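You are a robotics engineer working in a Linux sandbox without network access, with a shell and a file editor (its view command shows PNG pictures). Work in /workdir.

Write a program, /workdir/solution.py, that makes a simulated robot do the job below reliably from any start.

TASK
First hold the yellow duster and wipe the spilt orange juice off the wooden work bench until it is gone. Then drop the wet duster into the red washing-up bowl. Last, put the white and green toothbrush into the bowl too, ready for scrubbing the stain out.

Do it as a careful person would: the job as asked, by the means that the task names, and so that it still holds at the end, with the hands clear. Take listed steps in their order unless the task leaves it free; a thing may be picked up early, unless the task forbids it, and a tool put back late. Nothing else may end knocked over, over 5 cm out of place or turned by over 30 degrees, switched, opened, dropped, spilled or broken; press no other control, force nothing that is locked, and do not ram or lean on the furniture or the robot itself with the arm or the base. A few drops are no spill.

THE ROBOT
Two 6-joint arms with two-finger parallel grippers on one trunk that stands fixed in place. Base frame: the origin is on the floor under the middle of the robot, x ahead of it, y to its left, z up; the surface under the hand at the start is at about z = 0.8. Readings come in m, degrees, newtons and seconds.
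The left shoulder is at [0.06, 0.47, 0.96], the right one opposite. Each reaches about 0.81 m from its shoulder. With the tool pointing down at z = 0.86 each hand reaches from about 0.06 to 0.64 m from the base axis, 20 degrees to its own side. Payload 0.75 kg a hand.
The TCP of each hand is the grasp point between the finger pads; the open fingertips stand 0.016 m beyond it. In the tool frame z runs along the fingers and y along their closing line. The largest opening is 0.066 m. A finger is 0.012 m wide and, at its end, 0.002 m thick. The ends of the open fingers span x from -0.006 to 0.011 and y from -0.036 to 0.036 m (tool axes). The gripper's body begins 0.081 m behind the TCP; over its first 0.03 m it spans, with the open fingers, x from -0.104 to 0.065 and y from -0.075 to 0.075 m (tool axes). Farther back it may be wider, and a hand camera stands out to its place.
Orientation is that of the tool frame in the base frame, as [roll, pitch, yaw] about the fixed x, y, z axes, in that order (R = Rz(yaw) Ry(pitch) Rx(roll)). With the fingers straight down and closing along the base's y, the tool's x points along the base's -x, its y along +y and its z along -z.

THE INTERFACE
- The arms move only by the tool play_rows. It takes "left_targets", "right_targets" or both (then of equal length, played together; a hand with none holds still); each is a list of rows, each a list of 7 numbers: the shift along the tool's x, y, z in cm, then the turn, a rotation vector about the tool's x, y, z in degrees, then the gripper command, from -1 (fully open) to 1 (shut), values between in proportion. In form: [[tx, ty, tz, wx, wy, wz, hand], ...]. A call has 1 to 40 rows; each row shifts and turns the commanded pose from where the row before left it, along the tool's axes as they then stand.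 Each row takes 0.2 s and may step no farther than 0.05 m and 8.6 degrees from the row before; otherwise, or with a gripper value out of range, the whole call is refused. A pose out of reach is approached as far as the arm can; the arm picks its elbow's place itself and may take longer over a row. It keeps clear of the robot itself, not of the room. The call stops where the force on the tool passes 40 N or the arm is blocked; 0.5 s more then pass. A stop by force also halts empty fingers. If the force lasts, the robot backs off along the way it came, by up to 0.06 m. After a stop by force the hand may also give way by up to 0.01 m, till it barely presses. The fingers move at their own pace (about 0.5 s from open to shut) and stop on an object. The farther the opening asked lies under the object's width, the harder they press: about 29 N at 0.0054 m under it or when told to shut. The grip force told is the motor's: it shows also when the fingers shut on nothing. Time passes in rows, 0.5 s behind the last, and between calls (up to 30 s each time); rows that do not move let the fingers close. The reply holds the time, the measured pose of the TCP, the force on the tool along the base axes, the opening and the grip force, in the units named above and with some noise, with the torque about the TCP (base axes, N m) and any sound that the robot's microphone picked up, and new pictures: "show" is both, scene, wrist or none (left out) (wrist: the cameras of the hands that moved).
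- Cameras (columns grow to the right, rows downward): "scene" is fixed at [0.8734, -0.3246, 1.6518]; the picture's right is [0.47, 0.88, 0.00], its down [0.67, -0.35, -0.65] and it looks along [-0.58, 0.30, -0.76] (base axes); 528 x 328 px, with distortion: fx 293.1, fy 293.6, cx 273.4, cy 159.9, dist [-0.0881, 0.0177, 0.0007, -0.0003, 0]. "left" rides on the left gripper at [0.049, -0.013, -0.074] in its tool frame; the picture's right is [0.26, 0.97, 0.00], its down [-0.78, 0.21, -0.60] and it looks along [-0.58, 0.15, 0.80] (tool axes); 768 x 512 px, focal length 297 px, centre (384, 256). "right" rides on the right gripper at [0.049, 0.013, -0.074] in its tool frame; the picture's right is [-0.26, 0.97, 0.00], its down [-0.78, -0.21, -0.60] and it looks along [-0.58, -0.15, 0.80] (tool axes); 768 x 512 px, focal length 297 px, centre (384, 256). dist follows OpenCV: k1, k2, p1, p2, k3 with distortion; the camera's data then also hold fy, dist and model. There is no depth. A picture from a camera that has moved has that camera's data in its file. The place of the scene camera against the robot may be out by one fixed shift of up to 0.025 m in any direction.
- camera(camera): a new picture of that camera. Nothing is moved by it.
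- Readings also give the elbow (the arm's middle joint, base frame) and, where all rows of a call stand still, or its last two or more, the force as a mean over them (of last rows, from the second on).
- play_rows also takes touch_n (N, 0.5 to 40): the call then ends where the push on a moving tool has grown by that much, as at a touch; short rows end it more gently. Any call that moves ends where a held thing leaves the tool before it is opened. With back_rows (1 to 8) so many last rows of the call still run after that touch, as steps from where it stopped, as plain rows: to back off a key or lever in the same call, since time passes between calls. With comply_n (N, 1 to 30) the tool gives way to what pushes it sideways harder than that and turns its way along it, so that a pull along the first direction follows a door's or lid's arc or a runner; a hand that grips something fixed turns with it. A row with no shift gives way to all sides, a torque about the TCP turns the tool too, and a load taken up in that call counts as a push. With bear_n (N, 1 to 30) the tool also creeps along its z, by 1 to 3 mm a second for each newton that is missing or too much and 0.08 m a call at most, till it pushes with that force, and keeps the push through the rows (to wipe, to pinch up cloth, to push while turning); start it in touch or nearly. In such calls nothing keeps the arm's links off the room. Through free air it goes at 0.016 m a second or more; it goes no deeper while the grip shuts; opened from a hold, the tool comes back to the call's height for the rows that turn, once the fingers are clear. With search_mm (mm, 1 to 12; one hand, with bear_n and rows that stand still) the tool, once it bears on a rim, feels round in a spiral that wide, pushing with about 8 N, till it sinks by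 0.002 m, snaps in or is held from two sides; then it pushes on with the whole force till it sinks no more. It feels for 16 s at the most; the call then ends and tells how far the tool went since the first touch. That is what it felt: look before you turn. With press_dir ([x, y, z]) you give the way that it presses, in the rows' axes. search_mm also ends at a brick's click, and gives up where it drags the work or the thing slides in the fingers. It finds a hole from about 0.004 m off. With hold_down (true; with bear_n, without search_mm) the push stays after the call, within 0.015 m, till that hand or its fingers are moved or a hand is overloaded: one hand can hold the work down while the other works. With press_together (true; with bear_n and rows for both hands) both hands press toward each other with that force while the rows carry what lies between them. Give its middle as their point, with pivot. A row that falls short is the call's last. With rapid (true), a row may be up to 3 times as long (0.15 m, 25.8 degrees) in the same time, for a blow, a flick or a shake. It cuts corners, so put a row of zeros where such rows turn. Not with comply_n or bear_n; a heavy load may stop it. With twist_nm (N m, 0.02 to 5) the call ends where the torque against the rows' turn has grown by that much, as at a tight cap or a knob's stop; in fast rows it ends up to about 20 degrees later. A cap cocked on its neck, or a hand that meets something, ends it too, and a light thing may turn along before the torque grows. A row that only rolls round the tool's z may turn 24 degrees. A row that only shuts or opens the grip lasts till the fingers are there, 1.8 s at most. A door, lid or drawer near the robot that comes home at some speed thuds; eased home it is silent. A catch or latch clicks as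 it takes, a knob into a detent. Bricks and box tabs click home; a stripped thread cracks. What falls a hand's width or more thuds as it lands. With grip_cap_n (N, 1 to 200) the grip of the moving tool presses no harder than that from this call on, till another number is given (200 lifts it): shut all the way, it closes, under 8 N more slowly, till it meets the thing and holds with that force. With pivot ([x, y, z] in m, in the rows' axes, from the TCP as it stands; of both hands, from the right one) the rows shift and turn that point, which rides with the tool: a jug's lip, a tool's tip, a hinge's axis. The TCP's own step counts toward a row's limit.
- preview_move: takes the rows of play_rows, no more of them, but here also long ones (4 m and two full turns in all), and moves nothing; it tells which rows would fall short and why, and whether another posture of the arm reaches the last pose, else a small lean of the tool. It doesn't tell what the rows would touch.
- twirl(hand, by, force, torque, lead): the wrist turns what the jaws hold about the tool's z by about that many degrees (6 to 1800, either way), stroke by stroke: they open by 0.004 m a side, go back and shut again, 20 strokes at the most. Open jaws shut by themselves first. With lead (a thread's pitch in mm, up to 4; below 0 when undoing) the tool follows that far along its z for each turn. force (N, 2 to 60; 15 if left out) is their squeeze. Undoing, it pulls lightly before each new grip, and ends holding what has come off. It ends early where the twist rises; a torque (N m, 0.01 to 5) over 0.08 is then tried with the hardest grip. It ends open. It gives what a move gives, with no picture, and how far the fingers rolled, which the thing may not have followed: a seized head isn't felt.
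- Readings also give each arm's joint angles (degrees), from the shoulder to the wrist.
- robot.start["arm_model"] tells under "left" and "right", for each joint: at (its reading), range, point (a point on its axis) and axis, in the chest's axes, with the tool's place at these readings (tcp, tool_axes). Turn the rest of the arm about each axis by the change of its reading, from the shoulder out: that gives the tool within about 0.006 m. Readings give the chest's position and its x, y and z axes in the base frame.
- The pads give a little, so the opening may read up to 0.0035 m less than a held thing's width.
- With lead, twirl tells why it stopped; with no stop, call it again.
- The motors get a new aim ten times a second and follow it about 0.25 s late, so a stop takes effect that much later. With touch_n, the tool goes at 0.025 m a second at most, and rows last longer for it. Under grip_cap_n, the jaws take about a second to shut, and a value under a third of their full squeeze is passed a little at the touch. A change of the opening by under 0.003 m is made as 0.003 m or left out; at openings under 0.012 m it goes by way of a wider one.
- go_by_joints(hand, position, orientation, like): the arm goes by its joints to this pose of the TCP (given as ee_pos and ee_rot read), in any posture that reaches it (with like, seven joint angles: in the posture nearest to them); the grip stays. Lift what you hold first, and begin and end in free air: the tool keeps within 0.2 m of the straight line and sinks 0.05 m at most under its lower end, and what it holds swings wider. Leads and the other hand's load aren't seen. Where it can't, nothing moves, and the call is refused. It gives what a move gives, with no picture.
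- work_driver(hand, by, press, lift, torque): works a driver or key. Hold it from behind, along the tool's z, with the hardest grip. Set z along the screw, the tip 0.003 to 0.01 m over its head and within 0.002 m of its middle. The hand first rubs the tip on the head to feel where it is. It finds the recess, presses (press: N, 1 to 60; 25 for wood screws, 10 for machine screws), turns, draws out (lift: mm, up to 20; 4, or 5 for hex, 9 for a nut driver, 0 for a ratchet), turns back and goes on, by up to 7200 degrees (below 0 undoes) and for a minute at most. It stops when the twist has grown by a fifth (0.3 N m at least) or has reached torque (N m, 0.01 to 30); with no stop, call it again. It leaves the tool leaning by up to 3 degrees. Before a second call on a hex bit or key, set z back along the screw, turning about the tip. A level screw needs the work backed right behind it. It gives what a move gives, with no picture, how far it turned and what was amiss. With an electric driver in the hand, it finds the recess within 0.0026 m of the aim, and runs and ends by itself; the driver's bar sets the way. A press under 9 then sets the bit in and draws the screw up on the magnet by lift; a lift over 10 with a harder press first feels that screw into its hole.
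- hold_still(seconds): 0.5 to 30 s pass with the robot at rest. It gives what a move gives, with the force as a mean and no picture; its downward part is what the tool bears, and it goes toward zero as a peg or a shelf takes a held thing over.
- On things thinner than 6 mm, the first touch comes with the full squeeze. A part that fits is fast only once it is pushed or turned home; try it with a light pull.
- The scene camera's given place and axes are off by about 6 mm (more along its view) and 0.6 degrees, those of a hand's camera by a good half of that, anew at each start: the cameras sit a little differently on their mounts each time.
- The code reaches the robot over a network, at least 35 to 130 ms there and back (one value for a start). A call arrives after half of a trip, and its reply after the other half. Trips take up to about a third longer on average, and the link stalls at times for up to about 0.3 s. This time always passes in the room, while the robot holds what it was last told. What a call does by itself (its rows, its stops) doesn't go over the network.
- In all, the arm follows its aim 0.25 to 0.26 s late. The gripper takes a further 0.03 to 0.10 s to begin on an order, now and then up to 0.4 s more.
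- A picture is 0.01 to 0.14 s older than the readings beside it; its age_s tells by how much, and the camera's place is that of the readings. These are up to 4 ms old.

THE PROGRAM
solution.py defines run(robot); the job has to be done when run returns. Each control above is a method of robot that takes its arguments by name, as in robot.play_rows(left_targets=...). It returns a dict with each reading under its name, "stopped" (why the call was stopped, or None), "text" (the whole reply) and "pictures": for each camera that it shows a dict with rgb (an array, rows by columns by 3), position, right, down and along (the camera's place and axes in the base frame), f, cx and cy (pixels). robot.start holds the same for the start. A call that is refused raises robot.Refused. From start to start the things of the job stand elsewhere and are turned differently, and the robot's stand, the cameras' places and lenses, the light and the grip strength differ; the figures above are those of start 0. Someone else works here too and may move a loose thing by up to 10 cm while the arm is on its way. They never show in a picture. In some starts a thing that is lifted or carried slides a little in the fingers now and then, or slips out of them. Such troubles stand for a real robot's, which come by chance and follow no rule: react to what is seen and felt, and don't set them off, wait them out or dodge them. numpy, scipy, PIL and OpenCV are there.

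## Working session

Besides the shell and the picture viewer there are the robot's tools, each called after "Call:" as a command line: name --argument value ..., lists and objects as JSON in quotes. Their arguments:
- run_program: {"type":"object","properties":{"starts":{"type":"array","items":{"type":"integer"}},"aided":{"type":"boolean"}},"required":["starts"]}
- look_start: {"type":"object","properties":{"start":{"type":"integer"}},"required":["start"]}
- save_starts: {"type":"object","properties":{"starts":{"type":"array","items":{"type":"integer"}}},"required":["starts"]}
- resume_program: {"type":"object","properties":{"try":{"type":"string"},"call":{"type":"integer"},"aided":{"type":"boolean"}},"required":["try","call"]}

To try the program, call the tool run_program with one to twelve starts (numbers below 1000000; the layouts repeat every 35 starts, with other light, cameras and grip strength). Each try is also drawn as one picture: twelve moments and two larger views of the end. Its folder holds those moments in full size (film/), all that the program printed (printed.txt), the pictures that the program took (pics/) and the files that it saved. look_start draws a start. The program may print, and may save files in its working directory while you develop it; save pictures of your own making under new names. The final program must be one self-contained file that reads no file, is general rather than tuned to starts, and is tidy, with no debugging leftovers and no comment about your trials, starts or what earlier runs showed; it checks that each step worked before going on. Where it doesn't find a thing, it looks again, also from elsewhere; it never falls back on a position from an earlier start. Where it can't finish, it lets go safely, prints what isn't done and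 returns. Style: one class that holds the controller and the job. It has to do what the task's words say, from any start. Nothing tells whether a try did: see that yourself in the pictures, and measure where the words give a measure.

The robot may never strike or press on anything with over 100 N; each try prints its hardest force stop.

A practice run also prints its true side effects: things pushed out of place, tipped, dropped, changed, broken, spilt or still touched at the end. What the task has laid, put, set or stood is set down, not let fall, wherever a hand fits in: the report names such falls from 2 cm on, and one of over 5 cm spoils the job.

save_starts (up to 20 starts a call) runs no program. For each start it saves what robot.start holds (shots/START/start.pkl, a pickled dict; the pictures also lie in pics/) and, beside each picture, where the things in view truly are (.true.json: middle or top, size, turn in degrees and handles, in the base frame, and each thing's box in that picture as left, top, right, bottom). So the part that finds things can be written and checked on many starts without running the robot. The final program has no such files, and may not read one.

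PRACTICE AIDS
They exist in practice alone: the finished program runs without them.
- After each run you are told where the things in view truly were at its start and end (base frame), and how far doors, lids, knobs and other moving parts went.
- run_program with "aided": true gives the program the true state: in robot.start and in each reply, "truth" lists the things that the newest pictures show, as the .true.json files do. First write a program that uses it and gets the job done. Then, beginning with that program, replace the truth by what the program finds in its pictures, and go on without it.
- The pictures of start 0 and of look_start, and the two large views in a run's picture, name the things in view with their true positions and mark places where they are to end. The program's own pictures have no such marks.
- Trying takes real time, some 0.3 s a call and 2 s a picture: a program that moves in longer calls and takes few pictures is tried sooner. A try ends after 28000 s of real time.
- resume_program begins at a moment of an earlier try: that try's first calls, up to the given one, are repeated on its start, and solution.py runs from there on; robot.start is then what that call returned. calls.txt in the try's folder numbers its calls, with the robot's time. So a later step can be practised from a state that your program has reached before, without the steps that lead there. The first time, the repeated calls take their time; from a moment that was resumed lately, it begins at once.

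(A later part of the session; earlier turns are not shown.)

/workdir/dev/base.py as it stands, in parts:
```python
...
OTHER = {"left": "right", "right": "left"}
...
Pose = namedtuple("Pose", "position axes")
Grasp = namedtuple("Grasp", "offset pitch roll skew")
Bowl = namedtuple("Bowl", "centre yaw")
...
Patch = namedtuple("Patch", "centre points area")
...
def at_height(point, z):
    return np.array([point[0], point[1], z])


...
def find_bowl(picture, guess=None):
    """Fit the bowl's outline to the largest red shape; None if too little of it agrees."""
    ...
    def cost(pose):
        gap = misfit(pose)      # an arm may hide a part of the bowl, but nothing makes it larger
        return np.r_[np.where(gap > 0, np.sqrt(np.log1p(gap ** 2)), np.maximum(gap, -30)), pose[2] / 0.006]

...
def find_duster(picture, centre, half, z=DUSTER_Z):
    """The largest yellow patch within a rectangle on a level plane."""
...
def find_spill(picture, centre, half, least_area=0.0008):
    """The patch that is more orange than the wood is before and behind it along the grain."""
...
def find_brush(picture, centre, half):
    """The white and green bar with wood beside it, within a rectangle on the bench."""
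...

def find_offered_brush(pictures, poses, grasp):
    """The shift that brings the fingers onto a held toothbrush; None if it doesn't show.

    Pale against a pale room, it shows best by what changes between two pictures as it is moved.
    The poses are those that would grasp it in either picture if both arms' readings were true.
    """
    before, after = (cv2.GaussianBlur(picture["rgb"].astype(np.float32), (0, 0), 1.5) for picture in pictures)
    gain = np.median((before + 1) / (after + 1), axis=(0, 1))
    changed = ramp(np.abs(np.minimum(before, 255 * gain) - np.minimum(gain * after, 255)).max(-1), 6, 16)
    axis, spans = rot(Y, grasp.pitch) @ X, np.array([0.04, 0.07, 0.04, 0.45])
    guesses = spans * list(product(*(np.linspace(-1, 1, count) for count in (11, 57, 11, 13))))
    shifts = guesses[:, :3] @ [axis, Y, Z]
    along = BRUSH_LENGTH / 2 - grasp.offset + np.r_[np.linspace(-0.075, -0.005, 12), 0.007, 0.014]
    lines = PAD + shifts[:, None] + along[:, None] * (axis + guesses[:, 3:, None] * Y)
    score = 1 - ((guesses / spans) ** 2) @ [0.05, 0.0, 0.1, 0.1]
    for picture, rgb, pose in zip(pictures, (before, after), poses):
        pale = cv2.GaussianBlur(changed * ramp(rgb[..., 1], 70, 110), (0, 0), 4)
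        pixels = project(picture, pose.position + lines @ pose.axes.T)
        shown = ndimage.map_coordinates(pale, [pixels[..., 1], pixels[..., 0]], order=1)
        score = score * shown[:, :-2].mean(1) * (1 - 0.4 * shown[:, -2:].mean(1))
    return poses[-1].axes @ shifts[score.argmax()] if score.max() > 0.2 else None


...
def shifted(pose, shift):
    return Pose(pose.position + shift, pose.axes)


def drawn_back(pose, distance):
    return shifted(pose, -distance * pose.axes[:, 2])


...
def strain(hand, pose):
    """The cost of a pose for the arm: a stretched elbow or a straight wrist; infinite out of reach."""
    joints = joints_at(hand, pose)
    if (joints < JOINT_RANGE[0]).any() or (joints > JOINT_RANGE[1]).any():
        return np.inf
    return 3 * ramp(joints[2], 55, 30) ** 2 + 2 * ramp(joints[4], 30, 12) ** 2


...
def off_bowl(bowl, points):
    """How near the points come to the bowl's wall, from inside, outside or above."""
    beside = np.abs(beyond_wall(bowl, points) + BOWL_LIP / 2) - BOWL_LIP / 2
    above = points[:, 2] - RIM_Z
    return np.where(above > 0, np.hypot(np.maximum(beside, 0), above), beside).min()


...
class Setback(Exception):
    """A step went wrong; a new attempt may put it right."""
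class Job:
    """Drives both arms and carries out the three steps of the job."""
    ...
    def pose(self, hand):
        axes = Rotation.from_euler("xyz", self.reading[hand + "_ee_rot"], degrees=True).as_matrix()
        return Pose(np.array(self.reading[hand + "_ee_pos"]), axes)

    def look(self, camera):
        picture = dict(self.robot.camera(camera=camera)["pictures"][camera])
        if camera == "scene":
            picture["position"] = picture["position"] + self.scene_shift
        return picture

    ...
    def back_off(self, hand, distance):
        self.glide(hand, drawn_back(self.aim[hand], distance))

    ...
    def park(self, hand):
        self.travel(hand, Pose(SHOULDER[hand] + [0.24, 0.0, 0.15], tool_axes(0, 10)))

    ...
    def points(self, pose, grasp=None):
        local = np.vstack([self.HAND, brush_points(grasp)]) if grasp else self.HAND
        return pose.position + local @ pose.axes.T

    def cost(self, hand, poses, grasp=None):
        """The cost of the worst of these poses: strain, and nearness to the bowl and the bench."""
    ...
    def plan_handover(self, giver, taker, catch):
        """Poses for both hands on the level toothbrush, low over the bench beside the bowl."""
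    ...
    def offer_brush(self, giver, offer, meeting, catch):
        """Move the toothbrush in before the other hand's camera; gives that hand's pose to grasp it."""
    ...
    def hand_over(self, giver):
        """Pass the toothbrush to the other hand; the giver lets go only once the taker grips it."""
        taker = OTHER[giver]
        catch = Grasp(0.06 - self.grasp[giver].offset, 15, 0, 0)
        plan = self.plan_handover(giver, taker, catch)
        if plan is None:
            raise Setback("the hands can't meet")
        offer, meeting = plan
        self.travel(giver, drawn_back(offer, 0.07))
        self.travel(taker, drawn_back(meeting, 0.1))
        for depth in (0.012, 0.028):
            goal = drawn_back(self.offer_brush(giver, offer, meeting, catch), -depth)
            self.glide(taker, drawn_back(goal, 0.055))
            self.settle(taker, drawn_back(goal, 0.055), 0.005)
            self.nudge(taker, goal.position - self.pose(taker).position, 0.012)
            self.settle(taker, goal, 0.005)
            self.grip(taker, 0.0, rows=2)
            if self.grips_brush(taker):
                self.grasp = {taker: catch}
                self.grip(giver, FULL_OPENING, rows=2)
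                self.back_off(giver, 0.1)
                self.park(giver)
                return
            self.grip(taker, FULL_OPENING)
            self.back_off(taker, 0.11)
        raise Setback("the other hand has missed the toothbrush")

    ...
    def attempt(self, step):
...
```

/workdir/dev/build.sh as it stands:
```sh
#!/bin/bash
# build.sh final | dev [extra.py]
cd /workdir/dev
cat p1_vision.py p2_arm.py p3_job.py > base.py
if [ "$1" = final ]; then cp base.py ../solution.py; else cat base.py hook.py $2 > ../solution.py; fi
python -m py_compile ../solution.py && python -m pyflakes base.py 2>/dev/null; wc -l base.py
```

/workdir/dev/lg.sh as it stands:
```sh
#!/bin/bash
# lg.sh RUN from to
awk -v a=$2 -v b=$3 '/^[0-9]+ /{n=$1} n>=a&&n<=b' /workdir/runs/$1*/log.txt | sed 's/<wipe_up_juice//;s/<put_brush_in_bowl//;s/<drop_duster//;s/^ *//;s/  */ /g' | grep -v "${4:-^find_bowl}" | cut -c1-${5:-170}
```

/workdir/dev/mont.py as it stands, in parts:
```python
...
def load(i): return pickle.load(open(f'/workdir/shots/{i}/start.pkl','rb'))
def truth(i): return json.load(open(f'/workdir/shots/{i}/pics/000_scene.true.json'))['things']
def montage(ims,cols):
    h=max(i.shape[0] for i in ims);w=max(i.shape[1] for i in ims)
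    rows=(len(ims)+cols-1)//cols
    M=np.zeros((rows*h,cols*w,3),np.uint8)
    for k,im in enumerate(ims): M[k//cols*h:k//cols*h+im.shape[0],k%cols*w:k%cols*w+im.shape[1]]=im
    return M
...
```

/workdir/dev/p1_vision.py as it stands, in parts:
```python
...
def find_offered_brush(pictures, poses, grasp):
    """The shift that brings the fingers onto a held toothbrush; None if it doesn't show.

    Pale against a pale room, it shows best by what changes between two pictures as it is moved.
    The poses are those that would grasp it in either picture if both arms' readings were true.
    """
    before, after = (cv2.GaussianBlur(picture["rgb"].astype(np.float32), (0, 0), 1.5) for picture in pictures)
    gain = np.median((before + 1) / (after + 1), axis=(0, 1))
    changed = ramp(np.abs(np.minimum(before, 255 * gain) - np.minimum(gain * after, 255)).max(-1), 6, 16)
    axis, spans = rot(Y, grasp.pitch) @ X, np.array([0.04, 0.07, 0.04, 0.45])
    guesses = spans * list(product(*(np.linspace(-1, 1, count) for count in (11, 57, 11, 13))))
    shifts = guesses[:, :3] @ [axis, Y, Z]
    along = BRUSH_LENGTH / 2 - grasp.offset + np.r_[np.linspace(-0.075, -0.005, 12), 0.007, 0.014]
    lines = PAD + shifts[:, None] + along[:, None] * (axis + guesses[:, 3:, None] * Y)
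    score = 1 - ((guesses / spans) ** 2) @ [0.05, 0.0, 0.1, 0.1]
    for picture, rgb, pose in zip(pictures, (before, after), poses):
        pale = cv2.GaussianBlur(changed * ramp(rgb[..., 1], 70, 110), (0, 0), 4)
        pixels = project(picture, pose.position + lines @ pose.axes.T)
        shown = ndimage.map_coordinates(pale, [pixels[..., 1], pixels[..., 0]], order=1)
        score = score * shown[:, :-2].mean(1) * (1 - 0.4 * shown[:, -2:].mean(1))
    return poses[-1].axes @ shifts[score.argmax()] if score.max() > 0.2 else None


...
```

```bash
cd /workdir; md5sum solution.py; ls runs/023_start1147 runs/023_start1147/pics runs/023_start1147/film | head -90; cat runs/023_start1147/calls.txt | cut -c1-130 | head -70
```

```text
165591373d76b37c379f62ba3246cd59  solution.py
runs/023_start1147:
calls.txt
film
film.png
pics
printed.txt
solution.py

runs/023_start1147/film:
00_0s.png
01_9s.png
02_22s.png
03_37s.png
04_55s.png
05_71s.png
06_89s.png
07_98s.png
08_109s.png
09_129s.png
10_149s.png
11_171s.png

runs/023_start1147/pics:
000_left.json
000_left.png
000_right.json
000_right.png
000_scene.json
000_scene.png
002_scene.json
002_scene.png
003_scene.json
003_scene.png
005_right.json
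005_right.png
008_right.json
008_right.png
010_right.json
010_right.png
012_right.json
012_right.png
015_right.json
015_right.png
016_scene.json
016_scene.png
018_right.json
018_right.png
022_right.json
022_right.png
029_scene.json
029_scene.png
047_scene.json
047_scene.png
067_right.json
067_right.png
068_scene.json
068_scene.png
072_scene.json
072_scene.png
075_right.json
075_right.png
076_scene.json
076_scene.png
077_scene.json
077_scene.png
079_right.json
079_right.png
082_right.json
082_right.png
084_right.json
084_right.png
091_right.json
091_right.png
099_left.json
099_left.png
101_left.json
101_left.png
115_scene.json
115_scene.png
126_left.json
126_left.png
1 2.7 s play_rows
2 2.8 s camera
3 3.0 s camera
4 6.9 s play_rows
5 7.0 s camera
6 8.7 s play_rows
7 8.8 s camera
8 10.0 s play_rows
9 10.1 s camera
10 12.2 s play_rows
11 12.2 s camera
12 15.5 s play_rows
13 15.6 s camera
14 16.0 s camera
15 18.0 s play_rows
16 18.1 s camera
17 20.9 s play_rows
18 21.9 s play_rows
19 22.0 s camera
20 23.4 s play_rows
21 26.0 s play_rows
22 27.8 s play_rows
23 28.8 s play_rows
24 30.4 s play_rows
25 30.5 s camera
26 36.5 s play_rows
27 38.7 s play_rows
28 40.7 s play_rows
29 42.7 s play_rows
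30 44.7 s play_rows
31 46.7 s play_rows
32 48.8 s play_rows
33 51.0 s play_rows
34 53.0 s play_rows
35 55.0 s play_rows
36 57.0 s play_rows
37 58.0 s play_rows
38 59.6 s play_rows
39 59.7 s camera
40 63.0 s play_rows
41 65.3 s play_rows
42 67.3 s play_rows
43 69.3 s play_rows
44 71.3 s play_rows
45 73.3 s play_rows
46 75.3 s play_rows
47 77.6 s play_rows
48 79.6 s play_rows
49 81.6 s play_rows
50 83.6 s play_rows
51 84.6 s play_rows
52 86.2 s play_rows
53 88.8 s play_rows
54 88.9 s camera
55 89.1 s camera
56 96.8 s play_rows
57 98.0 s play_rows
58 98.1 s camera
59 100.0 s play_rows
60 101.8 s play_rows
61 101.9 s camera
62 102.1 s camera
63 102.7 s camera
64 107.0 s play_rows
65 107.1 s camera
66 109.0 s play_rows
67 109.1 s camera
68 110.2 s play_rows
69 110.3 s camera
70 111.1 s play_rows
```

View /workdir/runs/023_start1147/film.png

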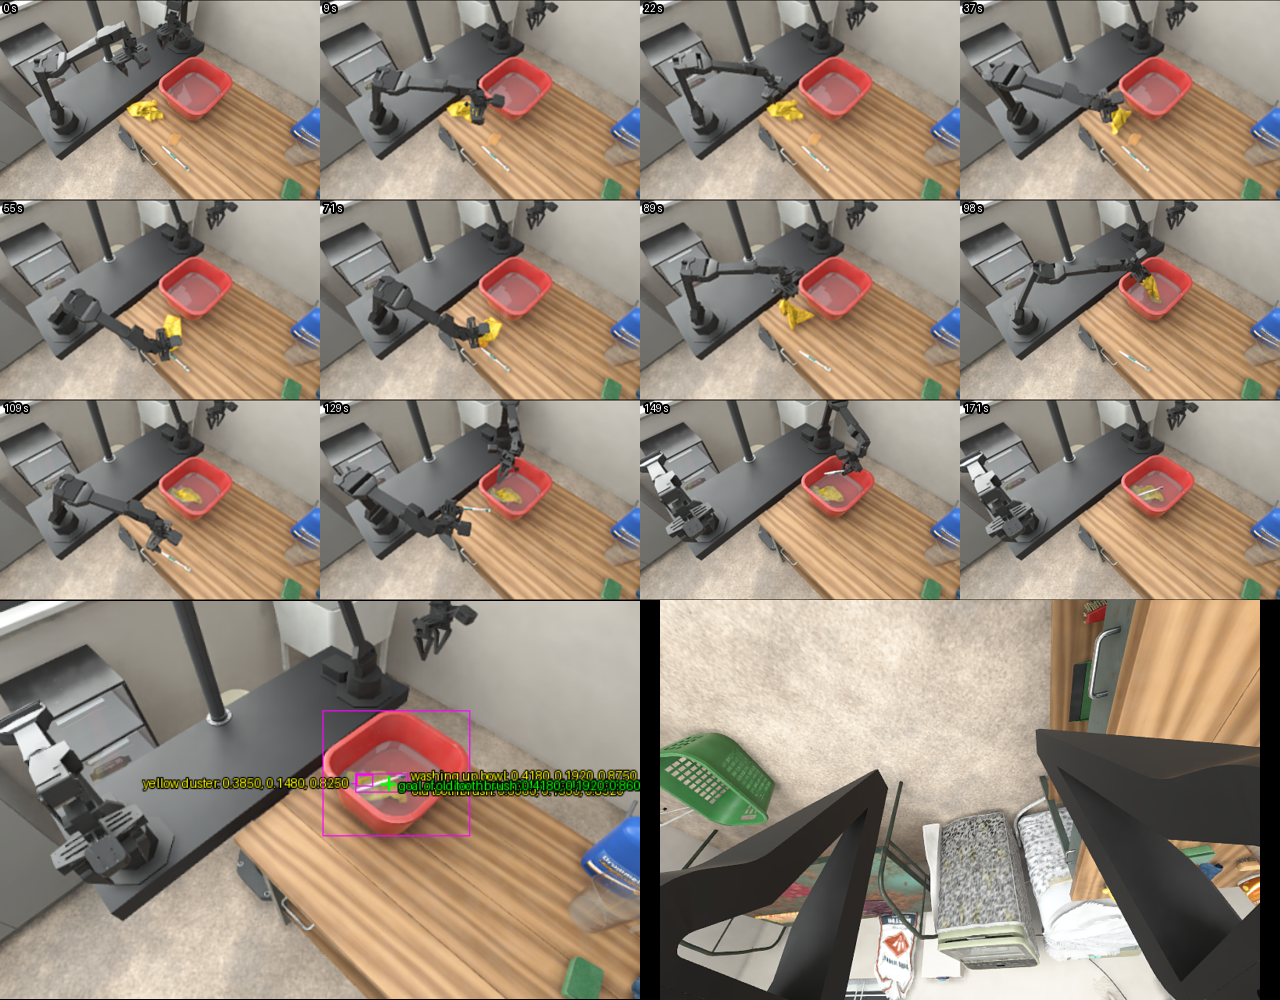

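```bash
cd /workdir/dev; cat > t15.py <<'EOF'
import sys,glob,json
from base import *
def loadpic(f):
    j=json.load(open(f[:-4]+'.json')); j={k:(np.array(v) if isinstance(v,list) else v) for k,v in j.items()}
    j['rgb']=cv2.imread(f)[:,:,::-1].copy(); return j
if __name__=='__main__':
  for run in sys.argv[1:]:
    d=glob.glob(f'/workdir/runs/{run}*')[0]; p0=None
    for f in sorted(glob.glob(d+'/pics/*_scene.png')):
        p=loadpic(f); p0=p0 or p; b=find_bowl(p)
        print(f.split('/')[-1],b and (b.centre[:2].round(3),round(b.yaw)))
    for f in sorted(glob.glob(d+'/film/*.png')):
        p=dict(p0); im=cv2.imread(f)[:,:,::-1]; p['rgb']=cv2.resize(im,p0['rgb'].shape[1::-1]); b=find_bowl(p)
        print(f.split('/')[-1],im.shape,b and (b.centre[:2].round(3),round(b.yaw)))
EOF
cat ../runs/023_start1147/pics/002_scene.json | head -c 600; echo; python t15.py 023_start1147
```

```text
{"position": [0.7495, -0.381, 1.6989], "right": [0.7146, 0.6996, 0.0], "down": [0.567, -0.5792, -0.5857], "along": [-0.4097, 0.4185, -0.8105], "f": 296.5, "cx": 273.4, "cy": 159.9, "fy": 297.0, "dist": [-0.0881, 0.0177, 0.0007, -0.0003, 0], "model": "radial", "age_s": 0.039}
000_scene.png (array([0.415, 0.194]), 89)
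002_scene.png (array([0.415, 0.194]), 90)
003_scene.png (array([0.415, 0.194]), 89)
016_scene.png (array([0.413, 0.199]), 89)
029_scene.png (array([0.415, 0.194]), 89)
047_scene.png (array([0.415, 0.193]), 89)
068_scene.png (array([0.415, 0.192]), 90)
072_scene.png (array([0.414, 0.194]), 89)
076_scene.png (array([0.416, 0.193]), 90)
077_scene.png (array([0.415, 0.195]), 90)
115_scene.png (array([0.414, 0.212]), 88)
00_0s.png (400, 640, 3) (array([0.415, 0.195]), 89)
01_9s.png (400, 640, 3) (array([0.416, 0.192]), 89)
02_22s.png (400, 640, 3) (array([0.415, 0.193]), 89)
03_37s.png (400, 640, 3) (array([0.417, 0.189]), 89)
04_55s.png (400, 640, 3) (array([0.415, 0.192]), 89)
05_71s.png (400, 640, 3) (array([0.415, 0.193]), 89)
06_89s.png (400, 640, 3) (array([0.415, 0.192]), 89)
07_98s.png (400, 640, 3) (array([0.414, 0.194]), 89)
08_109s.png (400, 640, 3) (array([0.415, 0.193]), 89)
09_129s.png (400, 640, 3) (array([0.415, 0.194]), 89)
10_149s.png (400, 640, 3) (array([0.412, 0.214]), 86)
11_171s.png (400, 640, 3) (array([0.412, 0.214]), 86)
```

```bash
cd /workdir/dev; sed -n 76,110p ../runs/023_start1147/calls.txt | tr '\n' ';'; python - <<'EOF'
import cv2,numpy as np
from mont import montage
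d='/workdir/runs/023_start1147/'
a=cv2.imread(d+'film/09_129s.png')[60:300,200:560]; b=cv2.imread(d+'film/10_149s.png')[60:300,200:560]
ims=[cv2.resize(x,(768,512),interpolation=cv2.INTER_CUBIC) for x in (a,b)]+[cv2.imread(d+f'pics/{n}.png') for n in ('099_left','101_left')]
cv2.imwrite('s.png',montage(ims,2))
EOF
cat ../runs/023_start1147/pics/101_left.json
```

```text
76 117.5 s play_rows;77 118.9 s play_rows;78 122.2 s play_rows;79 128.2 s play_rows;80 129.0 s play_rows;81 129.1 s camera;82 130.3 s play_rows;83 130.4 s camera;84 132.6 s play_rows;85 133.4 s play_rows;86 135.0 s play_rows;87 135.9 s play_rows;88 136.8 s play_rows;89 137.6 s play_rows;90 139.3 s play_rows;91 140.7 s play_rows;92 142.1 s play_rows;93 144.8 s play_rows;94 148.7 s play_rows;95 148.8 s camera;96 151.7 s play_rows;97 153.3 s play_rows;98 154.9 s play_rows;99 156.5 s play_rows;100 158.1 s play_rows;101 158.9 s play_rows;102 160.2 s play_rows;103 162.0 s play_rows;104 163.0 s play_rows;105 163.1 s camera;106 164.0 s play_rows;107 167.6 s play_rows;108 168.5 s play_rows;109 169.5 s play_rows;110 170.5 s play_rows;{"position": [0.4315, 0.0889, 1.0947], "right": [0.4869, -0.3445, 0.8027], "down": [-0.7982, 0.1975, 0.569], "along": [-0.3546, -0.9178, -0.1788], "f": 297.0, "cx": 384.0, "cy": 256.0, "age_s": 0.026}
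```

View /workdir/dev/s.png

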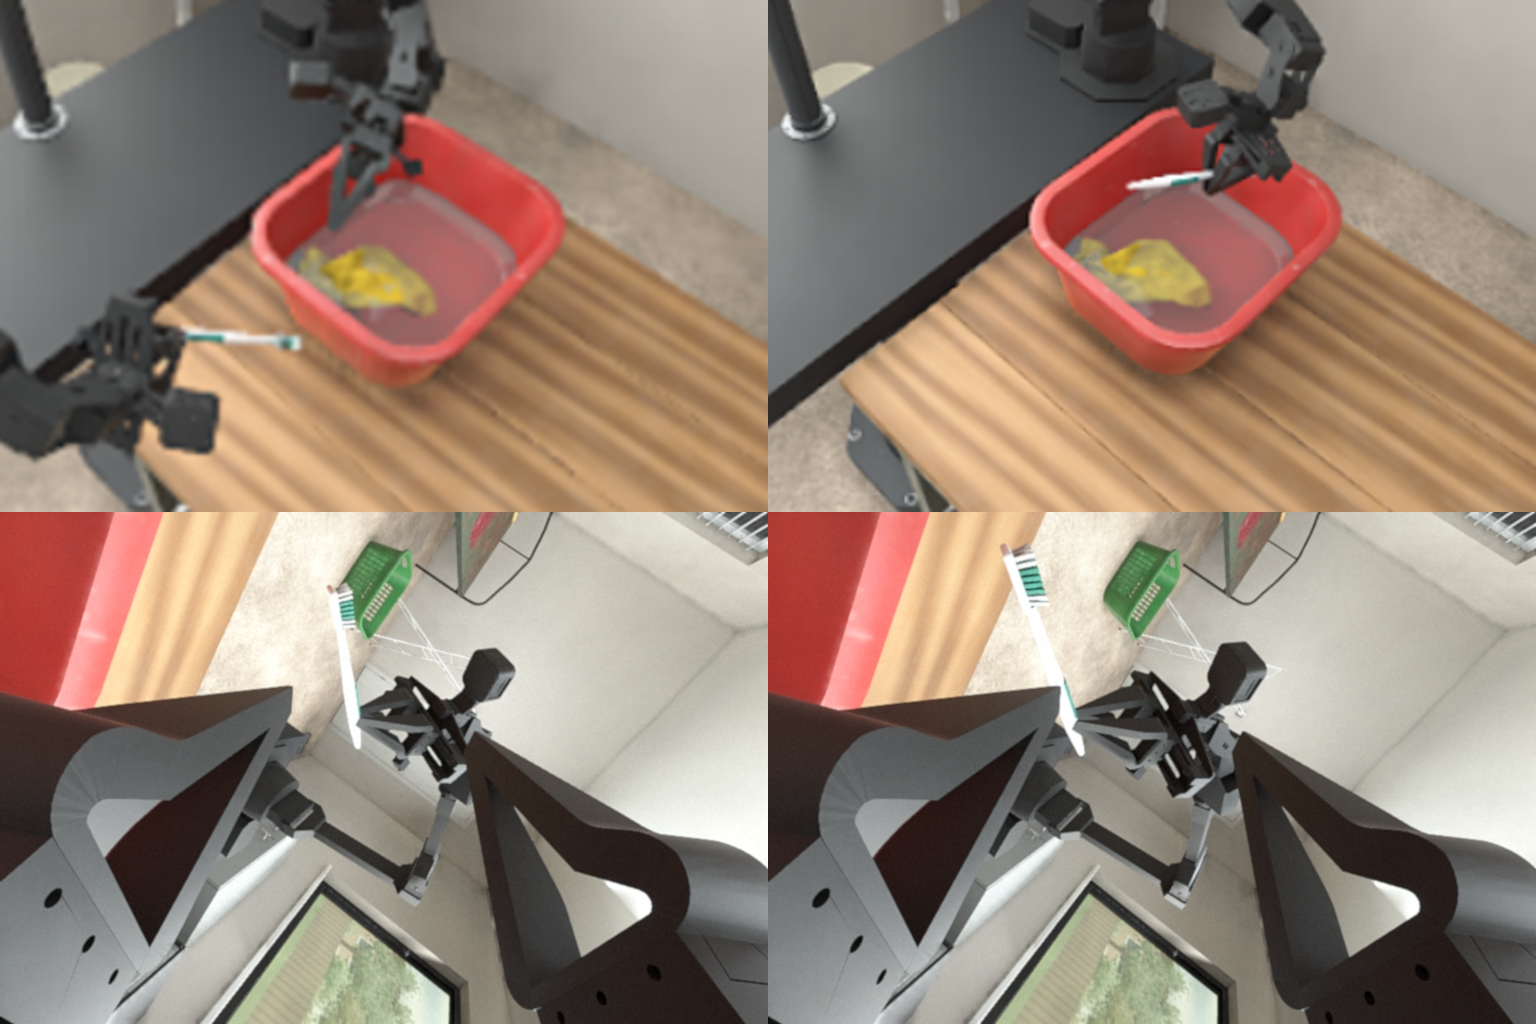

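```bash
cd /workdir/dev; cp ../solution.py final_v1.py; cat dev6.py; cat > dev7.py <<'EOF'

def _dev(job,spy):
    job.hand='right'
    play0=Job.play; state={'on':False}
    def play(self,hand,poses,bear=None):
        if not state['on']: return play0(self,hand,poses,bear)
        ok=play0(self,hand,poses,bear)
        room=min(off_bowl(self.bowl,self.points(p)) for p in poses)
        g=self.grasp.get(hand)
        room2=min(off_bowl(self.bowl,self.points(p,g)) for p in poses)
        spy.w(f'      planned room {room:.3f} with brush {room2:.3f}; read {off_bowl(self.bowl,self.points(self.pose(hand),g)):.3f}')
        find_bowl(self.look('scene'),self.bowl)
        return ok
    ho=Job.hand_over
    def hand_over(self,giver): state['on']=True; ho(self,giver)
    Job.play,Job.hand_over=play,hand_over
    job.scene_shift=np.array(SHIFT)
    job.bowl=find_bowl(job.look('scene'))
    job.spill=Patch(np.array([0.529,-0.105,0.8]),np.zeros((1,3)),0.003); job.duster=Patch(np.array([0.291,-0.093,0.82]),np.zeros((1,3)),0.01)
    try: job.attempt(job.put_brush_in_bowl)
    finally: Job.play,Job.hand_over=play0,ho
EOF
cat > t16.py <<'EOF'
import glob
from base import *
from t15 import loadpic
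d='/workdir/runs/023_start1147/pics/'
sc=loadpic(d+'003_scene.png'); c=np.array([0.529,-0.105,0.8])
fs=find_spill(sc,c,(0.19,0.17)); fb=find_brush(sc,np.array([0.59,-0.18,0.8]),(0.19,0.17)); print(fs.centre,fs.area,fb)
sh=[]
for n in ('008','010','012','015'):
    p=find_spill(loadpic(d+n+'_right.png'),c,(0.19,0.17)); print(n,p and (p.centre,p.area))
    if p and 0.7<p.area/fs.area<1.4: sh.append(p.centre-fs.centre)
b=find_brush(loadpic(d+'005_right.png'),np.array([0.59,-0.18,0.8]),(0.19,0.17)); print(b); sh.append(b.centre-fb.centre)
print(np.mean(sh,0)); print(find_duster(loadpic(d+'018_right.png'),np.array([0.29,-0.09,0.8]),(0.19,0.17)).centre)
EOF
python t16.py
```

```text
def _dev(job,spy):
    job.hand=HAND_; job.bowl=Bowl(np.array([*BOWL_[:2],0.8]),BOWL_[2])
    job.spill=Patch(np.array([DUST[0]+0.238,DUST[1]-0.012,0.8]),None,0.003); job.duster=Patch(np.array([*DUST,0.82]),None,0.01)
    job.scene_shift=job.bowl.centre-find_bowl(job.look('scene')).centre
    grip0=Job.grip
    def grip(self,hand,opening,rows=1,bear=None):
        caller=_sys._getframe(1).f_code.co_name
        watch=opening==0 and caller in('hand_over',)
        if watch: devpre(self,hand)
        grip0(self,hand,opening,rows,bear)
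        if watch: devpost(self,hand)
    def devpre(self,hand): self.look(hand); self.look(OTHER[hand])
    def devpost(self,hand): self.look(hand); self.look(OTHER[hand])
    Job.grip=grip; Job.ATTEMPTS=1
    print(job.attempt(job.put_brush_in_bowl))
HAND_='right'; BOWL_=(0.42,0.17,90); DUST=(0.291,-0.093)
[ 0.51780982 -0.07706871  0.8       ] 0.00326 Brush(centre=array([ 0.589     , -0.15308743,  0.806     ]), axis=array([0.99998871, 0.00475228, 0.        ]))
008 (array([ 0.50829455, -0.10054909,  0.8       ]), np.float64(0.0021999999999999997))
010 (array([ 0.51107213, -0.1059541 ,  0.8       ]), np.float64(0.00244))
012 (array([ 0.51312032, -0.10547861,  0.8       ]), np.float64(0.002992))
015 (array([ 0.50876696, -0.10888174,  0.8       ]), np.float64(0.0023))
Brush(centre=array([ 0.5755    , -0.17978744,  0.806     ]), axis=array([ 0.99999436, -0.00335935,  0.        ]))
[-8.49250983e-03 -2.89520809e-02  6.55031585e-15]
[ 0.26324511 -0.10884925  0.82      ]
```

```bash
cd /workdir/dev; echo "SHIFT=(-0.0085,-0.029,0.0)" >> dev7.py; sed -i 's/0.529,-0.105,0.8\]),np.zeros((1,3)),0.003/0.513,-0.1055,0.8]),np.zeros((1,3)),0.003/; s/\[0.291,-0.093,0.82\]/[0.263,-0.109,0.82]/' dev7.py; ./build.sh dev dev7.py
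```

```text
1217 base.py
```

Call:
resume_program --try "023_start1147" --call 63

```text
start 1147: the program ran to its end; ended at 169 s after 72 calls; force stops 2, the hardest at 40 N; side effects: none; picture: runs/024_start1147/film.png
truly, at the start (base frame, m): yellow duster middle [0.291, -0.093, 0.814], its own corners [[0.394, -0.061, 0.802], [0.368, -0.13, 0.81], [0.176, -0.159, 0.788], [0.276, 0.003, 0.801]], 32% lying open; washing up bowl middle [0.42, 0.17, 0.875], turned -90.0 degrees; old toothbrush middle [0.593, -0.179, 0.808], turned 1.0 degrees; clothes peg middle [0.27, 0.41, 0.805], turned -111.0 degrees
truly, at the end (base frame, m): yellow duster middle [0.385, 0.151, 0.824], its own corners [[0.456, 0.212, 0.805], [0.409, 0.158, 0.808], [0.367, 0.134, 0.805], [0.358, 0.201, 0.807]], 24% lying open; washing up bowl middle [0.418, 0.197, 0.875], turned -93.0 degrees; old toothbrush middle [0.402, 0.16, 0.85], turned 76.0 degrees; left bench drawer middle [0.465, -0.051, 0.677], slid to 0.0 (shut 0.0, open 0.32)
truly, parts that move: left bench drawer slides from 0 (shut) to 320 (open) mm: 0 at the start, 0 to 0 on the way, 0 at the end; middle bench drawer slides from 0 (shut) to 320 (open) mm: 0 at the start, 0 to 0 on the way, 0 at the end
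```

```bash
cd /workdir/dev; ./lg.sh 024_start1147 14 75 '^share\|^trace\|camera\|^[0-9]* .* scene$' 230
```

```text
14 touch_down<pick<take_brush R5b t116.6 [563,-201,817] F[0,0,12] w43.6 q[30,43,72,-7,50,23]
15 glide<nudge<touch_down R1 t117.4 [564,-200,817] F[-9,-4,15] w43.6 q[30,43,72,-7,50,23]
16 retrace<pick<take_brush right
17 grip<pick<take_brush R2 t118.8 [563,-192,816] F[-2,3,12] w10.8 q[31,43,72,-6,48,23]
18 glide<back_off<take_brush R4 t120.2 [538,-209,882] F[18,10,-4] w12.0 q[31,34,76,-6,58,23]
cheapest -> None
cheapest -> (Pose([ 0.382 -0.129 1.026],z[-0.19 0.85 -0.48],h30),Pose([ 0.424 -0.082 1.026],z[ 0.19 -0.85 -0.48],h-150))
19 travel<hand_over<hand_over R12 t123.7 [395,-192,1047] F[15,5,0] w10.8 q[16,10,101,64,78,-25]
planned room 0.127 with brush 0.122; read 0.141
find_bowl -> Bowl([0.406 0.164],89)
21 travel<hand_over<hand_over L26 t129.6 [404,6,1073] F[-11,10,-2] w66.0 q[44,14,88,56,35,-150]
planned room 0.084 with brush 0.084; read 0.083
find_bowl -> Bowl([0.406 0.165],89)
23 glide<offer_brush<hand_over R1 t130.6 [394,-192,1048] F[9,4,-3] w10.8 q[16,9,101,64,78,-25]
planned room 0.185 with brush 0.147; read 0.142
find_bowl -> Bowl([0.406 0.165],89)
25 offer_brush<hand_over<hand_over left
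26 glide<offer_brush<hand_over R3 t132.1 [380,-134,1030] F[3,0,6] w10.8 q[25,11,102,68,69,-26]
planned room 0.116 with brush 0.083; read 0.092
find_bowl -> Bowl([0.406 0.165],89)
28 offer_brush<hand_over<hand_over left
find_offered_brush -> [-0.031 -0.07 0.016]
29 glide<hand_over<hand_over L4 t134.3 [372,-40,992] F[0,2,4] w66.0 q[52,21,93,70,23,-166]
planned room 0.002 with brush 0.002; read 0.006
find_bowl -> Bowl([0.406 0.165],89)
31 glide<nudge<hand_over L5 t136.1 [384,-86,976] F[-9,16,13] w64.8 q[54,30,83,69,20,-163]
planned room -0.010 with brush -0.010; read -0.006
find_bowl -> Bowl([0.405 0.165],89)
33 glide<settle<hand_over L1 t137.0 [384,-88,976] F[-10,18,19] w64.0 q[54,30,82,69,20,-162]
planned room -0.010 with brush -0.010; read -0.007
find_bowl -> Bowl([0.406 0.164],89)
35 glide<settle<hand_over L1 t138.0 [384,-89,976] F[-10,20,27] w63.6 q[54,30,82,69,20,-162]
planned room -0.011 with brush -0.011; read -0.009
find_bowl -> Bowl([0.406 0.165],90)
37 glide<settle<hand_over L1 t139.2 [384,-90,976] F[0,-2,1] w65.6 q[54,31,82,69,21,-162] STOP=stopped in row 1 (left hand): the force on the tool passed its limit at 40 N (the readings are from after the stop); the commanded pose 
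planned room -0.010 with brush -0.010; read -0.009
find_bowl -> Bowl([0.404 0.166],89)
39 glide<settle<hand_over L5 t141.0 [383,-89,975] F[-6,15,28] w63.2 q[54,31,82,69,21,-162]
planned room -0.011 with brush -0.011; read -0.009
find_bowl -> Bowl([0.405 0.166],89)
41 grip<hand_over<hand_over L2 t142.4 [384,-89,967] F[-3,12,24] w15.6 q[54,31,82,69,21,-160]
planned room -0.010 with brush -0.010; read -0.009
find_bowl -> Bowl([0.406 0.163],90)
43 grip<hand_over<hand_over R2 t143.9 [378,-132,1025] F[3,2,0] w66.0 q[25,12,102,68,69,-26]
planned room 0.116 with brush 0.116; read 0.119
find_bowl -> Bowl([0.406 0.164],90)
45 glide<back_off<hand_over R4 t145.5 [398,-218,1063] F[0,1,-8] w66.0 q[12,8,100,63,83,-25]
planned room 0.141 with brush 0.141; read 0.213
find_bowl -> Bowl([0.406 0.164],90)
47 travel<park<hand_over R10 t148.3 [298,-475,1101] F[11,0,6] w66.0 q[-4,-29,110,3,89,-4]
planned room 0.234 with brush 0.234; read 0.444
find_bowl -> Bowl([0.405 0.165],90)
cheapest -> Pose([0.402 0.191 0.824],z[-0.13 -0.22 -0.97],h-120)
49 travel<_dev L12 t150.7 [370,-50,948] F[-7,6,3] w6.8 q[50,30,83,55,38,-143] STOP=stopped in row 5 (left hand): the force on the tool passed its limit at 40 N (the readings are from after the stop); the commanded pose is now the 
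planned room -0.011 with brush -0.011; read -0.011
find_bowl -> Bowl([0.406 0.188],87)
51 travel<_dev L10 t153.4 [424,224,973] F[14,-8,-1] w6.4 q[27,18,84,16,80,-96]
planned room -0.010 with brush -0.010; read 0.051
find_bowl -> Bowl([0.404 0.19 ],88)
find_bowl -> Bowl([0.405 0.19 ],88)
54 glide<lay L11 t156.6 [403,187,844] F[2,0,5] w6.4 q[33,26,97,19,57,-97]
planned room 0.040 with brush 0.022; read 0.020
find_bowl -> Bowl([0.405 0.19 ],88)
56 touch_down<lay L5b t158.3 [402,187,834] F[3,-1,5] w6.4 q[33,27,98,19,55,-98]
planned room 0.040 with brush 0.022; read 0.016
find_bowl -> Bowl([0.404 0.191],86)
58 touch_down<lay L5b t160.1 [402,186,826] F[3,-1,6] w6.4 q[33,28,98,19,54,-98]
planned room 0.036 with brush 0.017; read 0.013
find_bowl -> Bowl([0.404 0.191],86)
60 touch_down<lay L5b t161.8 [403,186,819] F[2,-1,8] w6.4 q[33,29,98,20,53,-99]
planned room 0.033 with brush 0.014; read 0.010
find_bowl -> Bowl([0.405 0.19 ],88)
62 glide<nudge<touch_down L1 t162.8 [403,185,818] F[3,-1,12] w6.4 q[33,29,98,20,53,-99]
planned room 0.030 with brush 0.011; read 0.009
find_bowl -> Bowl([0.404 0.191],86)
64 glide<nudge<touch_down L1 t163.8 [404,184,818] F[2,1,14] w6.4 q[33,29,98,20,52,-99]
planned room 0.029 with brush 0.011; read 0.008
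find_bowl -> Bowl([0.406 0.189],88)
66 grip<lay L2 t165.1 [405,183,818] F[4,-1,13] w38.8 q[33,29,98,20,52,-99]
planned room 0.029 with brush 0.029; read 0.031
find_bowl -> Bowl([0.404 0.19 ],86)
68 glide<back_off L6 t167.1 [422,228,964] F[0,-1,-8] w39.6 q[26,18,86,16,80,-97]
planned room 0.035 with brush 0.035; read 0.075
find_bowl -> Bowl([0.405 0.19 ],87)
70 grip<_dev L1 t168.3 [423,229,965] F[3,-2,-6] w65.6 q[26,18,85,16,80,-96]
planned room 0.081 with brush 0.081; read 0.075
find_bowl -> Bowl([0.406 0.188],88)
72 brush_is_in_bowl<_dev left
find_bowl -> None
brush_in_bowl -> True
```

```bash
cd /workdir/dev; python - <<'EOF'
s=open('p3_job.py').read()
a=s.index('    def hand_over(self'); 
s=s[:a]+'''    def raise_brush(self, giver, offer, meeting, catch):
        """Offer the toothbrush ever higher, until the other hand need not sink toward the bowl for it."""
        for _ in range(3):
            goal = self.offer_brush(giver, offer, meeting, catch)
            low = meeting.position[2] - goal.position[2]
            if low < 0.012:
                return goal
            offer = shifted(offer, low * Z)
        if self.cost(OTHER[giver], [goal]) == np.inf:
            raise Setback("the hands can't meet clear of the bowl")
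        return goal

'''+s[a:]
s=s.replace("goal = drawn_back(self.offer_brush(giver, offer, meeting, catch), -depth)","goal = drawn_back(self.raise_brush(giver, offer, meeting, catch), -depth)")
old='''                self.back_off(giver, 0.1)
                self.park(giver)
'''
assert old in s
s=s.replace(old,'''                self.back_off(giver, 0.1)
                self.back_off(taker, 0.1)
                self.park(giver)
''')
open('p3_job.py','w').write(s)
EOF
./build.sh dev dev7.py
cat > t17.py <<'EOF'
import sys,base
from base import *
from mont import truth,load
class R: pass
seen=set()
for i in range(35):
    T={t['name']:t for t in truth(i)}
    D=at_height(T['yellow duster']['centre'],0.8); S=D+[0.238,-0.012,0.0]
    b=T['washing up bowl']; B=Bowl(at_height(b['centre'],0.8),b['yaw'])
    key=(tuple(D),tuple(B.centre))
    if key in seen or i==25: continue
    seen.add(key)
    r=R(); r.start=load(i); j=Job(r); j.bowl=B; j.spill=Patch(S,None,0); j.duster=Patch(D-[0.02,0,0],None,0)
    out=[]
    for pitch in (5,20,35):
        g=Grasp(0.03,pitch,0,0); j.grasp={'right':g}; catch=Grasp(0.03,15,0,0)
        offer,meet=j.plan_handover('right','left',catch)
        c=[j.cost('right',[shifted(drawn_back(offer,d),z*Z) for d in (0,0.07,0.1)],g) for z in (0,0.05,0.09)]
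        room=off_bowl(B,j.points(drawn_back(meet,-0.012)))
        tc=[strain('left',shifted(drawn_back(meet,d),z*Z)) for z in (0,0.06) for d in (-0.012,0.09)]
        out.append(f"z{meet.position[2]:.2f} room{room:.3f} G{np.round(c,1)} T{np.round(tc,1)}")
    print(i,' | '.join(out))
EOF
python t17.py
```

```text
1230 base.py
0 z1.03 room0.039 G[0. 0. 0.] T[0.2 0.  1.2 0. ] | z1.03 room0.039 G[0. 0. 0.] T[0.2 0.  1.2 0. ] | z1.03 room0.039 G[0. 0. 0.] T[0.2 0.  1.2 0. ]
1 z1.05 room0.055 G[0.  0.  0.2] T[0.  0.  0.8 0. ] | z1.05 room0.055 G[0. 0. 0.] T[0.  0.  0.8 0. ] | z1.05 room0.055 G[0. 0. 0.] T[0.  0.  0.8 0. ]
2 z1.05 room0.057 G[0.  0.  0.3] T[0.  0.  0.9 0. ] | z1.05 room0.057 G[0. 0. 0.] T[0.  0.  0.9 0. ] | z1.05 room0.057 G[0. 0. 0.] T[0.  0.  0.9 0. ]
3 z1.05 room0.055 G[0.  0.  0.1] T[0.  0.  0.5 0. ] | z1.05 room0.055 G[0. 0. 0.] T[0.  0.  0.5 0. ] | z1.05 room0.055 G[0. 0. 0.] T[0.  0.  0.5 0. ]
4 z1.03 room0.037 G[0. 0. 0.] T[0.2 0.  1.4 0. ] | z1.03 room0.037 G[0. 0. 0.] T[0.2 0.  1.4 0. ] | z1.03 room0.037 G[0. 0. 0.] T[0.2 0.  1.4 0. ]
5 z1.01 room0.039 G[0. 0. 0.] T[0.2 0.2 0.3 0. ] | z1.01 room0.039 G[0. 0. 0.] T[0.2 0.2 0.3 0. ] | z1.01 room0.039 G[0. 0. 0.] T[0.2 0.2 0.3 0. ]
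6 z1.03 room0.053 G[0. 0. 0.] T[0.1 0.  1.2 0. ] | z1.03 room0.053 G[0. 0. 0.] T[0.1 0.  1.2 0. ] | z1.03 room0.053 G[0. 0. 0.] T[0.1 0.  1.2 0. ]
8 z1.05 room0.055 G[0.  0.  0.3] T[0.  0.  0.9 0. ] | z1.05 room0.055 G[0. 0. 0.] T[0.  0.  0.9 0. ] | z1.05 room0.055 G[0. 0. 0.] T[0.  0.  0.9 0. ]
9 z1.03 room0.037 G[0.  0.  0.5] T[0.2 0.  1.2 0. ] | z1.03 room0.037 G[0. 0. 0.] T[0.2 0.  1.2 0. ] | z1.03 room0.037 G[0. 0. 0.] T[0.2 0.  1.2 0. ]
10 z1.03 room0.036 G[0. 0. 0.] T[0.  0.  0.5 0. ] | z1.03 room0.036 G[0. 0. 0.] T[0.  0.  0.5 0. ] | z1.03 room0.036 G[0. 0. 0.] T[0.  0.  0.5 0. ]
13 z1.03 room0.050 G[0.  0.  0.3] T[0.  0.  0.2 0. ] | z1.03 room0.050 G[0. 0. 0.] T[0.  0.  0.2 0. ] | z1.03 room0.050 G[0. 0. 0.] T[0.  0.  0.2 0. ]
14 z1.03 room0.039 G[0. 0. 0.] T[0.  0.  0.3 0. ] | z1.03 room0.039 G[0. 0. 0.] T[0.  0.  0.3 0. ] | z1.03 room0.039 G[0. 0. 0.] T[0.  0.  0.3 0. ]
15 z1.03 room0.053 G[0.  0.  0.3] T[0.  0.  0.2 0. ] | z1.03 room0.053 G[0. 0. 0.] T[0.  0.  0.2 0. ] | z1.03 room0.053 G[0. 0. 0.] T[0.  0.  0.2 0. ]
18 z1.05 room0.055 G[0.  0.  0.3] T[0.  0.  0.9 0. ] | z1.05 room0.055 G[0. 0. 0.] T[0.  0.  0.9 0. ] | z1.05 room0.055 G[0. 0. 0.] T[0.  0.  0.9 0. ]
20 z1.03 room0.038 G[0. 0. 0.] T[0.4 0.2 1.5 0. ] | z1.03 room0.038 G[0. 0. 0.] T[0.4 0.2 1.5 0. ] | z1.03 room0.038 G[0. 0. 0.] T[0.4 0.2 1.5 0. ]
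22 z1.01 room0.051 G[0. 0. 0.] T[0.2 0.2 0.3 0. ] | z1.01 room0.051 G[0. 0. 0.] T[0.2 0.2 0.3 0. ] | z1.01 room0.051 G[0. 0. 0.] T[0.2 0.2 0.3 0. ]
24 z1.03 room0.038 G[0.  0.  0.2] T[0.  0.  0.8 0. ] | z1.03 room0.038 G[0. 0. 0.] T[0.  0.  0.8 0. ] | z1.03 room0.038 G[0. 0. 0.] T[0.  0.  0.8 0. ]
26 z1.05 room0.055 G[0.  0.  0.3] T[0.  0.  0.9 0. ] | z1.05 room0.055 G[0. 0. 0.] T[0.  0.  0.9 0. ] | z1.05 room0.055 G[0. 0. 0.] T[0.  0.  0.9 0. ]
28 z1.05 room0.055 G[0.  0.  0.3] T[0.  0.  0.9 0. ] | z1.05 room0.055 G[0. 0. 0.] T[0.  0.  0.9 0. ] | z1.05 room0.055 G[0. 0. 0.] T[0.  0.  0.9 0. ]
29 z1.03 room0.038 G[0. 0. 0.] T[0.  0.  0.4 0. ] | z1.03 room0.038 G[0. 0. 0.] T[0.  0.  0.4 0. ] | z1.03 room0.038 G[0. 0. 0.] T[0.  0.  0.4 0. ]
31 z1.05 room0.050 G[0. 0. 0.] T[0.  0.  0.6 0. ] | z1.05 room0.050 G[0. 0. 0.] T[0.  0.  0.6 0. ] | z1.05 room0.050 G[0. 0. 0.] T[0.  0.  0.6 0. ]
32 z1.03 room0.038 G[0. 0. 0.] T[0.  0.  0.5 0. ] | z1.03 room0.038 G[0. 0. 0.] T[0.  0.  0.5 0. ] | z1.03 room0.038 G[0. 0. 0.] T[0.  0.  0.5 0. ]
```

```bash
cd /workdir; grep -h "find_offered_brush" runs/02[0-2]*/log.txt | awk '{$1=$1};1' | cut -c23- | tr '\n' ' '
```

```text
[-0. -0.044 0.015] [ 0.008 -0.005 0.014] [0. 0.007 0. ] [-0.008 0.01 -0.014] [-0.015 0. 0.02 ] [-0.015 0. 0.012] [ 0. -0. 0.016] [-0.008 -0.013 0.002] [-0.023 -0.008 0.014] [-0.008 -0.008 0.002] [-0.008 -0.012 -0.014] [ 0.008 -0.008 -0.002] [-0.015 -0. -0.028] [-0.023 0.002 0.022] [-0.008 -0. -0.014] [-0.008 0.005 0.026] [-0.023 0.002 0.022] [-0.015 -0.012 0.02 ] [-0.015 -0.018 -0.028] [-0.008 -0.01 -0.03 ] 
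```

```bash
cd /workdir/dev; cat > t18.py <<'EOF'
import glob,pickle,inspect,time,base
from base import *
src=inspect.getsource(find_offered_brush).replace('0.04, 0.07, 0.04, 0.45','0.04, 0.1, 0.04, 0.45').replace('(11, 57, 11, 13)','(11, 81, 11, 13)').replace('def find_offered_brush','def wide')
src=src.replace("    return poses[-1]","    print(f'{score.max():.2f}',end=' ')\n    return poses[-1]")
exec(src)
for f in sorted(glob.glob('/workdir/runs/02*/offer.pkl')):
    for pics,poses,g,r in pickle.load(open(f,'rb')):
        poses=[Pose(*p) for p in poses]
        try: g=Grasp(*g)
        except Exception: continue
        t=time.time(); w=wide(pics,poses,g)
        print(f.split('/')[-2],None if r is None else (r@poses[-1].axes).round(3),None if w is None else (w@poses[-1].axes).round(3),f'{time.time()-t:.1f}s')
EOF
python t18.py
```

```text
0.76 021_start1048 [ 0.008 -0.005  0.014] [ 0.008 -0.005  0.014] 0.7s
0.84 021_start1049 [0.    0.007 0.   ] [0.    0.007 0.   ] 0.5s
0.83 021_start1050 [-0.008  0.01  -0.014] [-0.008  0.01  -0.014] 0.5s
0.77 021_start1053 [-0.015  0.     0.02 ] [-0.015  0.     0.02 ] 0.5s
0.77 021_start1055 [-0.015  0.     0.012] [-0.015  0.     0.012] 0.6s
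0.87 021_start1056 [ 0.    -0.     0.016] [ 0.    -0.     0.016] 0.5s
0.86 021_start1057 [-0.008 -0.013  0.002] [-0.008 -0.012  0.002] 0.5s
0.71 021_start1059 [-0.023 -0.008  0.014] [-0.023 -0.007  0.014] 0.5s
0.90 021_start1061 [-0.008 -0.008  0.002] [-0.008 -0.007  0.002] 0.6s
0.81 021_start1063 [-0.008 -0.012 -0.014] [-0.008 -0.012 -0.014] 0.4s
0.84 021_start1065 [ 0.008 -0.008 -0.002] [ 0.008 -0.007 -0.002] 0.4s
0.84 021_start1069 [-0.015 -0.    -0.028] [-0.015 -0.    -0.028] 0.4s
0.63 022_start1088 [-0.023  0.002  0.022] [-0.023  0.003  0.022] 0.4s
0.87 022_start1089 [-0.008 -0.    -0.014] [-0.008 -0.    -0.014] 0.5s
0.87 022_start1091 [-0.008  0.005  0.026] [-0.008  0.005  0.026] 0.4s
0.65 022_start1094 [-0.023  0.002  0.022] [-0.023  0.003  0.022] 0.4s
0.66 022_start1095 [-0.015 -0.012  0.02 ] [-0.015 -0.012  0.02 ] 0.4s
0.77 022_start1098 [-0.015 -0.018 -0.028] [-0.015 -0.017 -0.028] 0.4s
0.86 022_start1104 [-0.008 -0.01  -0.03 ] [-0.008 -0.01  -0.03 ] 0.6s
0.80 024_start1147 [-0.031 -0.07   0.016] [-0.031 -0.073  0.024] 0.5s
```

```bash
cd /workdir/dev; sed -i 's/np.array(\[0.04, 0.07, 0.04, 0.45\])/np.array([0.04, 0.1, 0.04, 0.45])/; s/for count in (11, 57, 11, 13)/for count in (11, 81, 11, 13)/' p1_vision.py; grep -n "0.04, 0.1, 0.04\|11, 81" p1_vision.py; ./build.sh dev dev7.py
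```

```text
347:    axis, spans = rot(Y, grasp.pitch) @ X, np.array([0.04, 0.1, 0.04, 0.45])
348:    guesses = spans * list(product(*(np.linspace(-1, 1, count) for count in (11, 81, 11, 13))))
1230 base.py
```

Call:
resume_program --try "023_start1147" --call 63

```text
start 1147: the program ran to its end; ended at 183 s after 75 calls; force stops 0; side effects: toothbrush was dropped, not set down; old toothbrush was let fall 24 cm into its place; picture: runs/025_start1147/film.png
truly, at the start (base frame, m): yellow duster middle [0.291, -0.093, 0.814], its own corners [[0.394, -0.061, 0.802], [0.368, -0.13, 0.81], [0.176, -0.159, 0.788], [0.276, 0.003, 0.801]], 32% lying open; washing up bowl middle [0.42, 0.17, 0.875], turned -90.0 degrees; old toothbrush middle [0.593, -0.179, 0.808], turned 1.0 degrees; clothes peg middle [0.27, 0.41, 0.805], turned -111.0 degrees
truly, at the end (base frame, m): yellow duster middle [0.392, 0.124, 0.828], its own corners [[0.456, 0.188, 0.805], [0.417, 0.125, 0.808], [0.372, 0.104, 0.805], [0.362, 0.165, 0.807]], 24% lying open; washing up bowl middle [0.42, 0.17, 0.875], turned -90.0 degrees; old toothbrush middle [0.423, 0.1, 0.852], turned 41.0 degrees; clothes peg middle [0.27, 0.41, 0.805], turned -111.0 degrees; left bench drawer middle [0.465, -0.051, 0.677], slid to 0.0 (shut 0.0, open 0.32)
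truly, parts that move: left bench drawer slides from 0 (shut) to 320 (open) mm: 0 at the start, 0 to 0 on the way, 0 at the end; middle bench drawer slides from 0 (shut) to 320 (open) mm: 0 at the start, 0 to 0 on the way, 0 at the end
[45 t146.2] Setback: the toothbrush has slipped out
```

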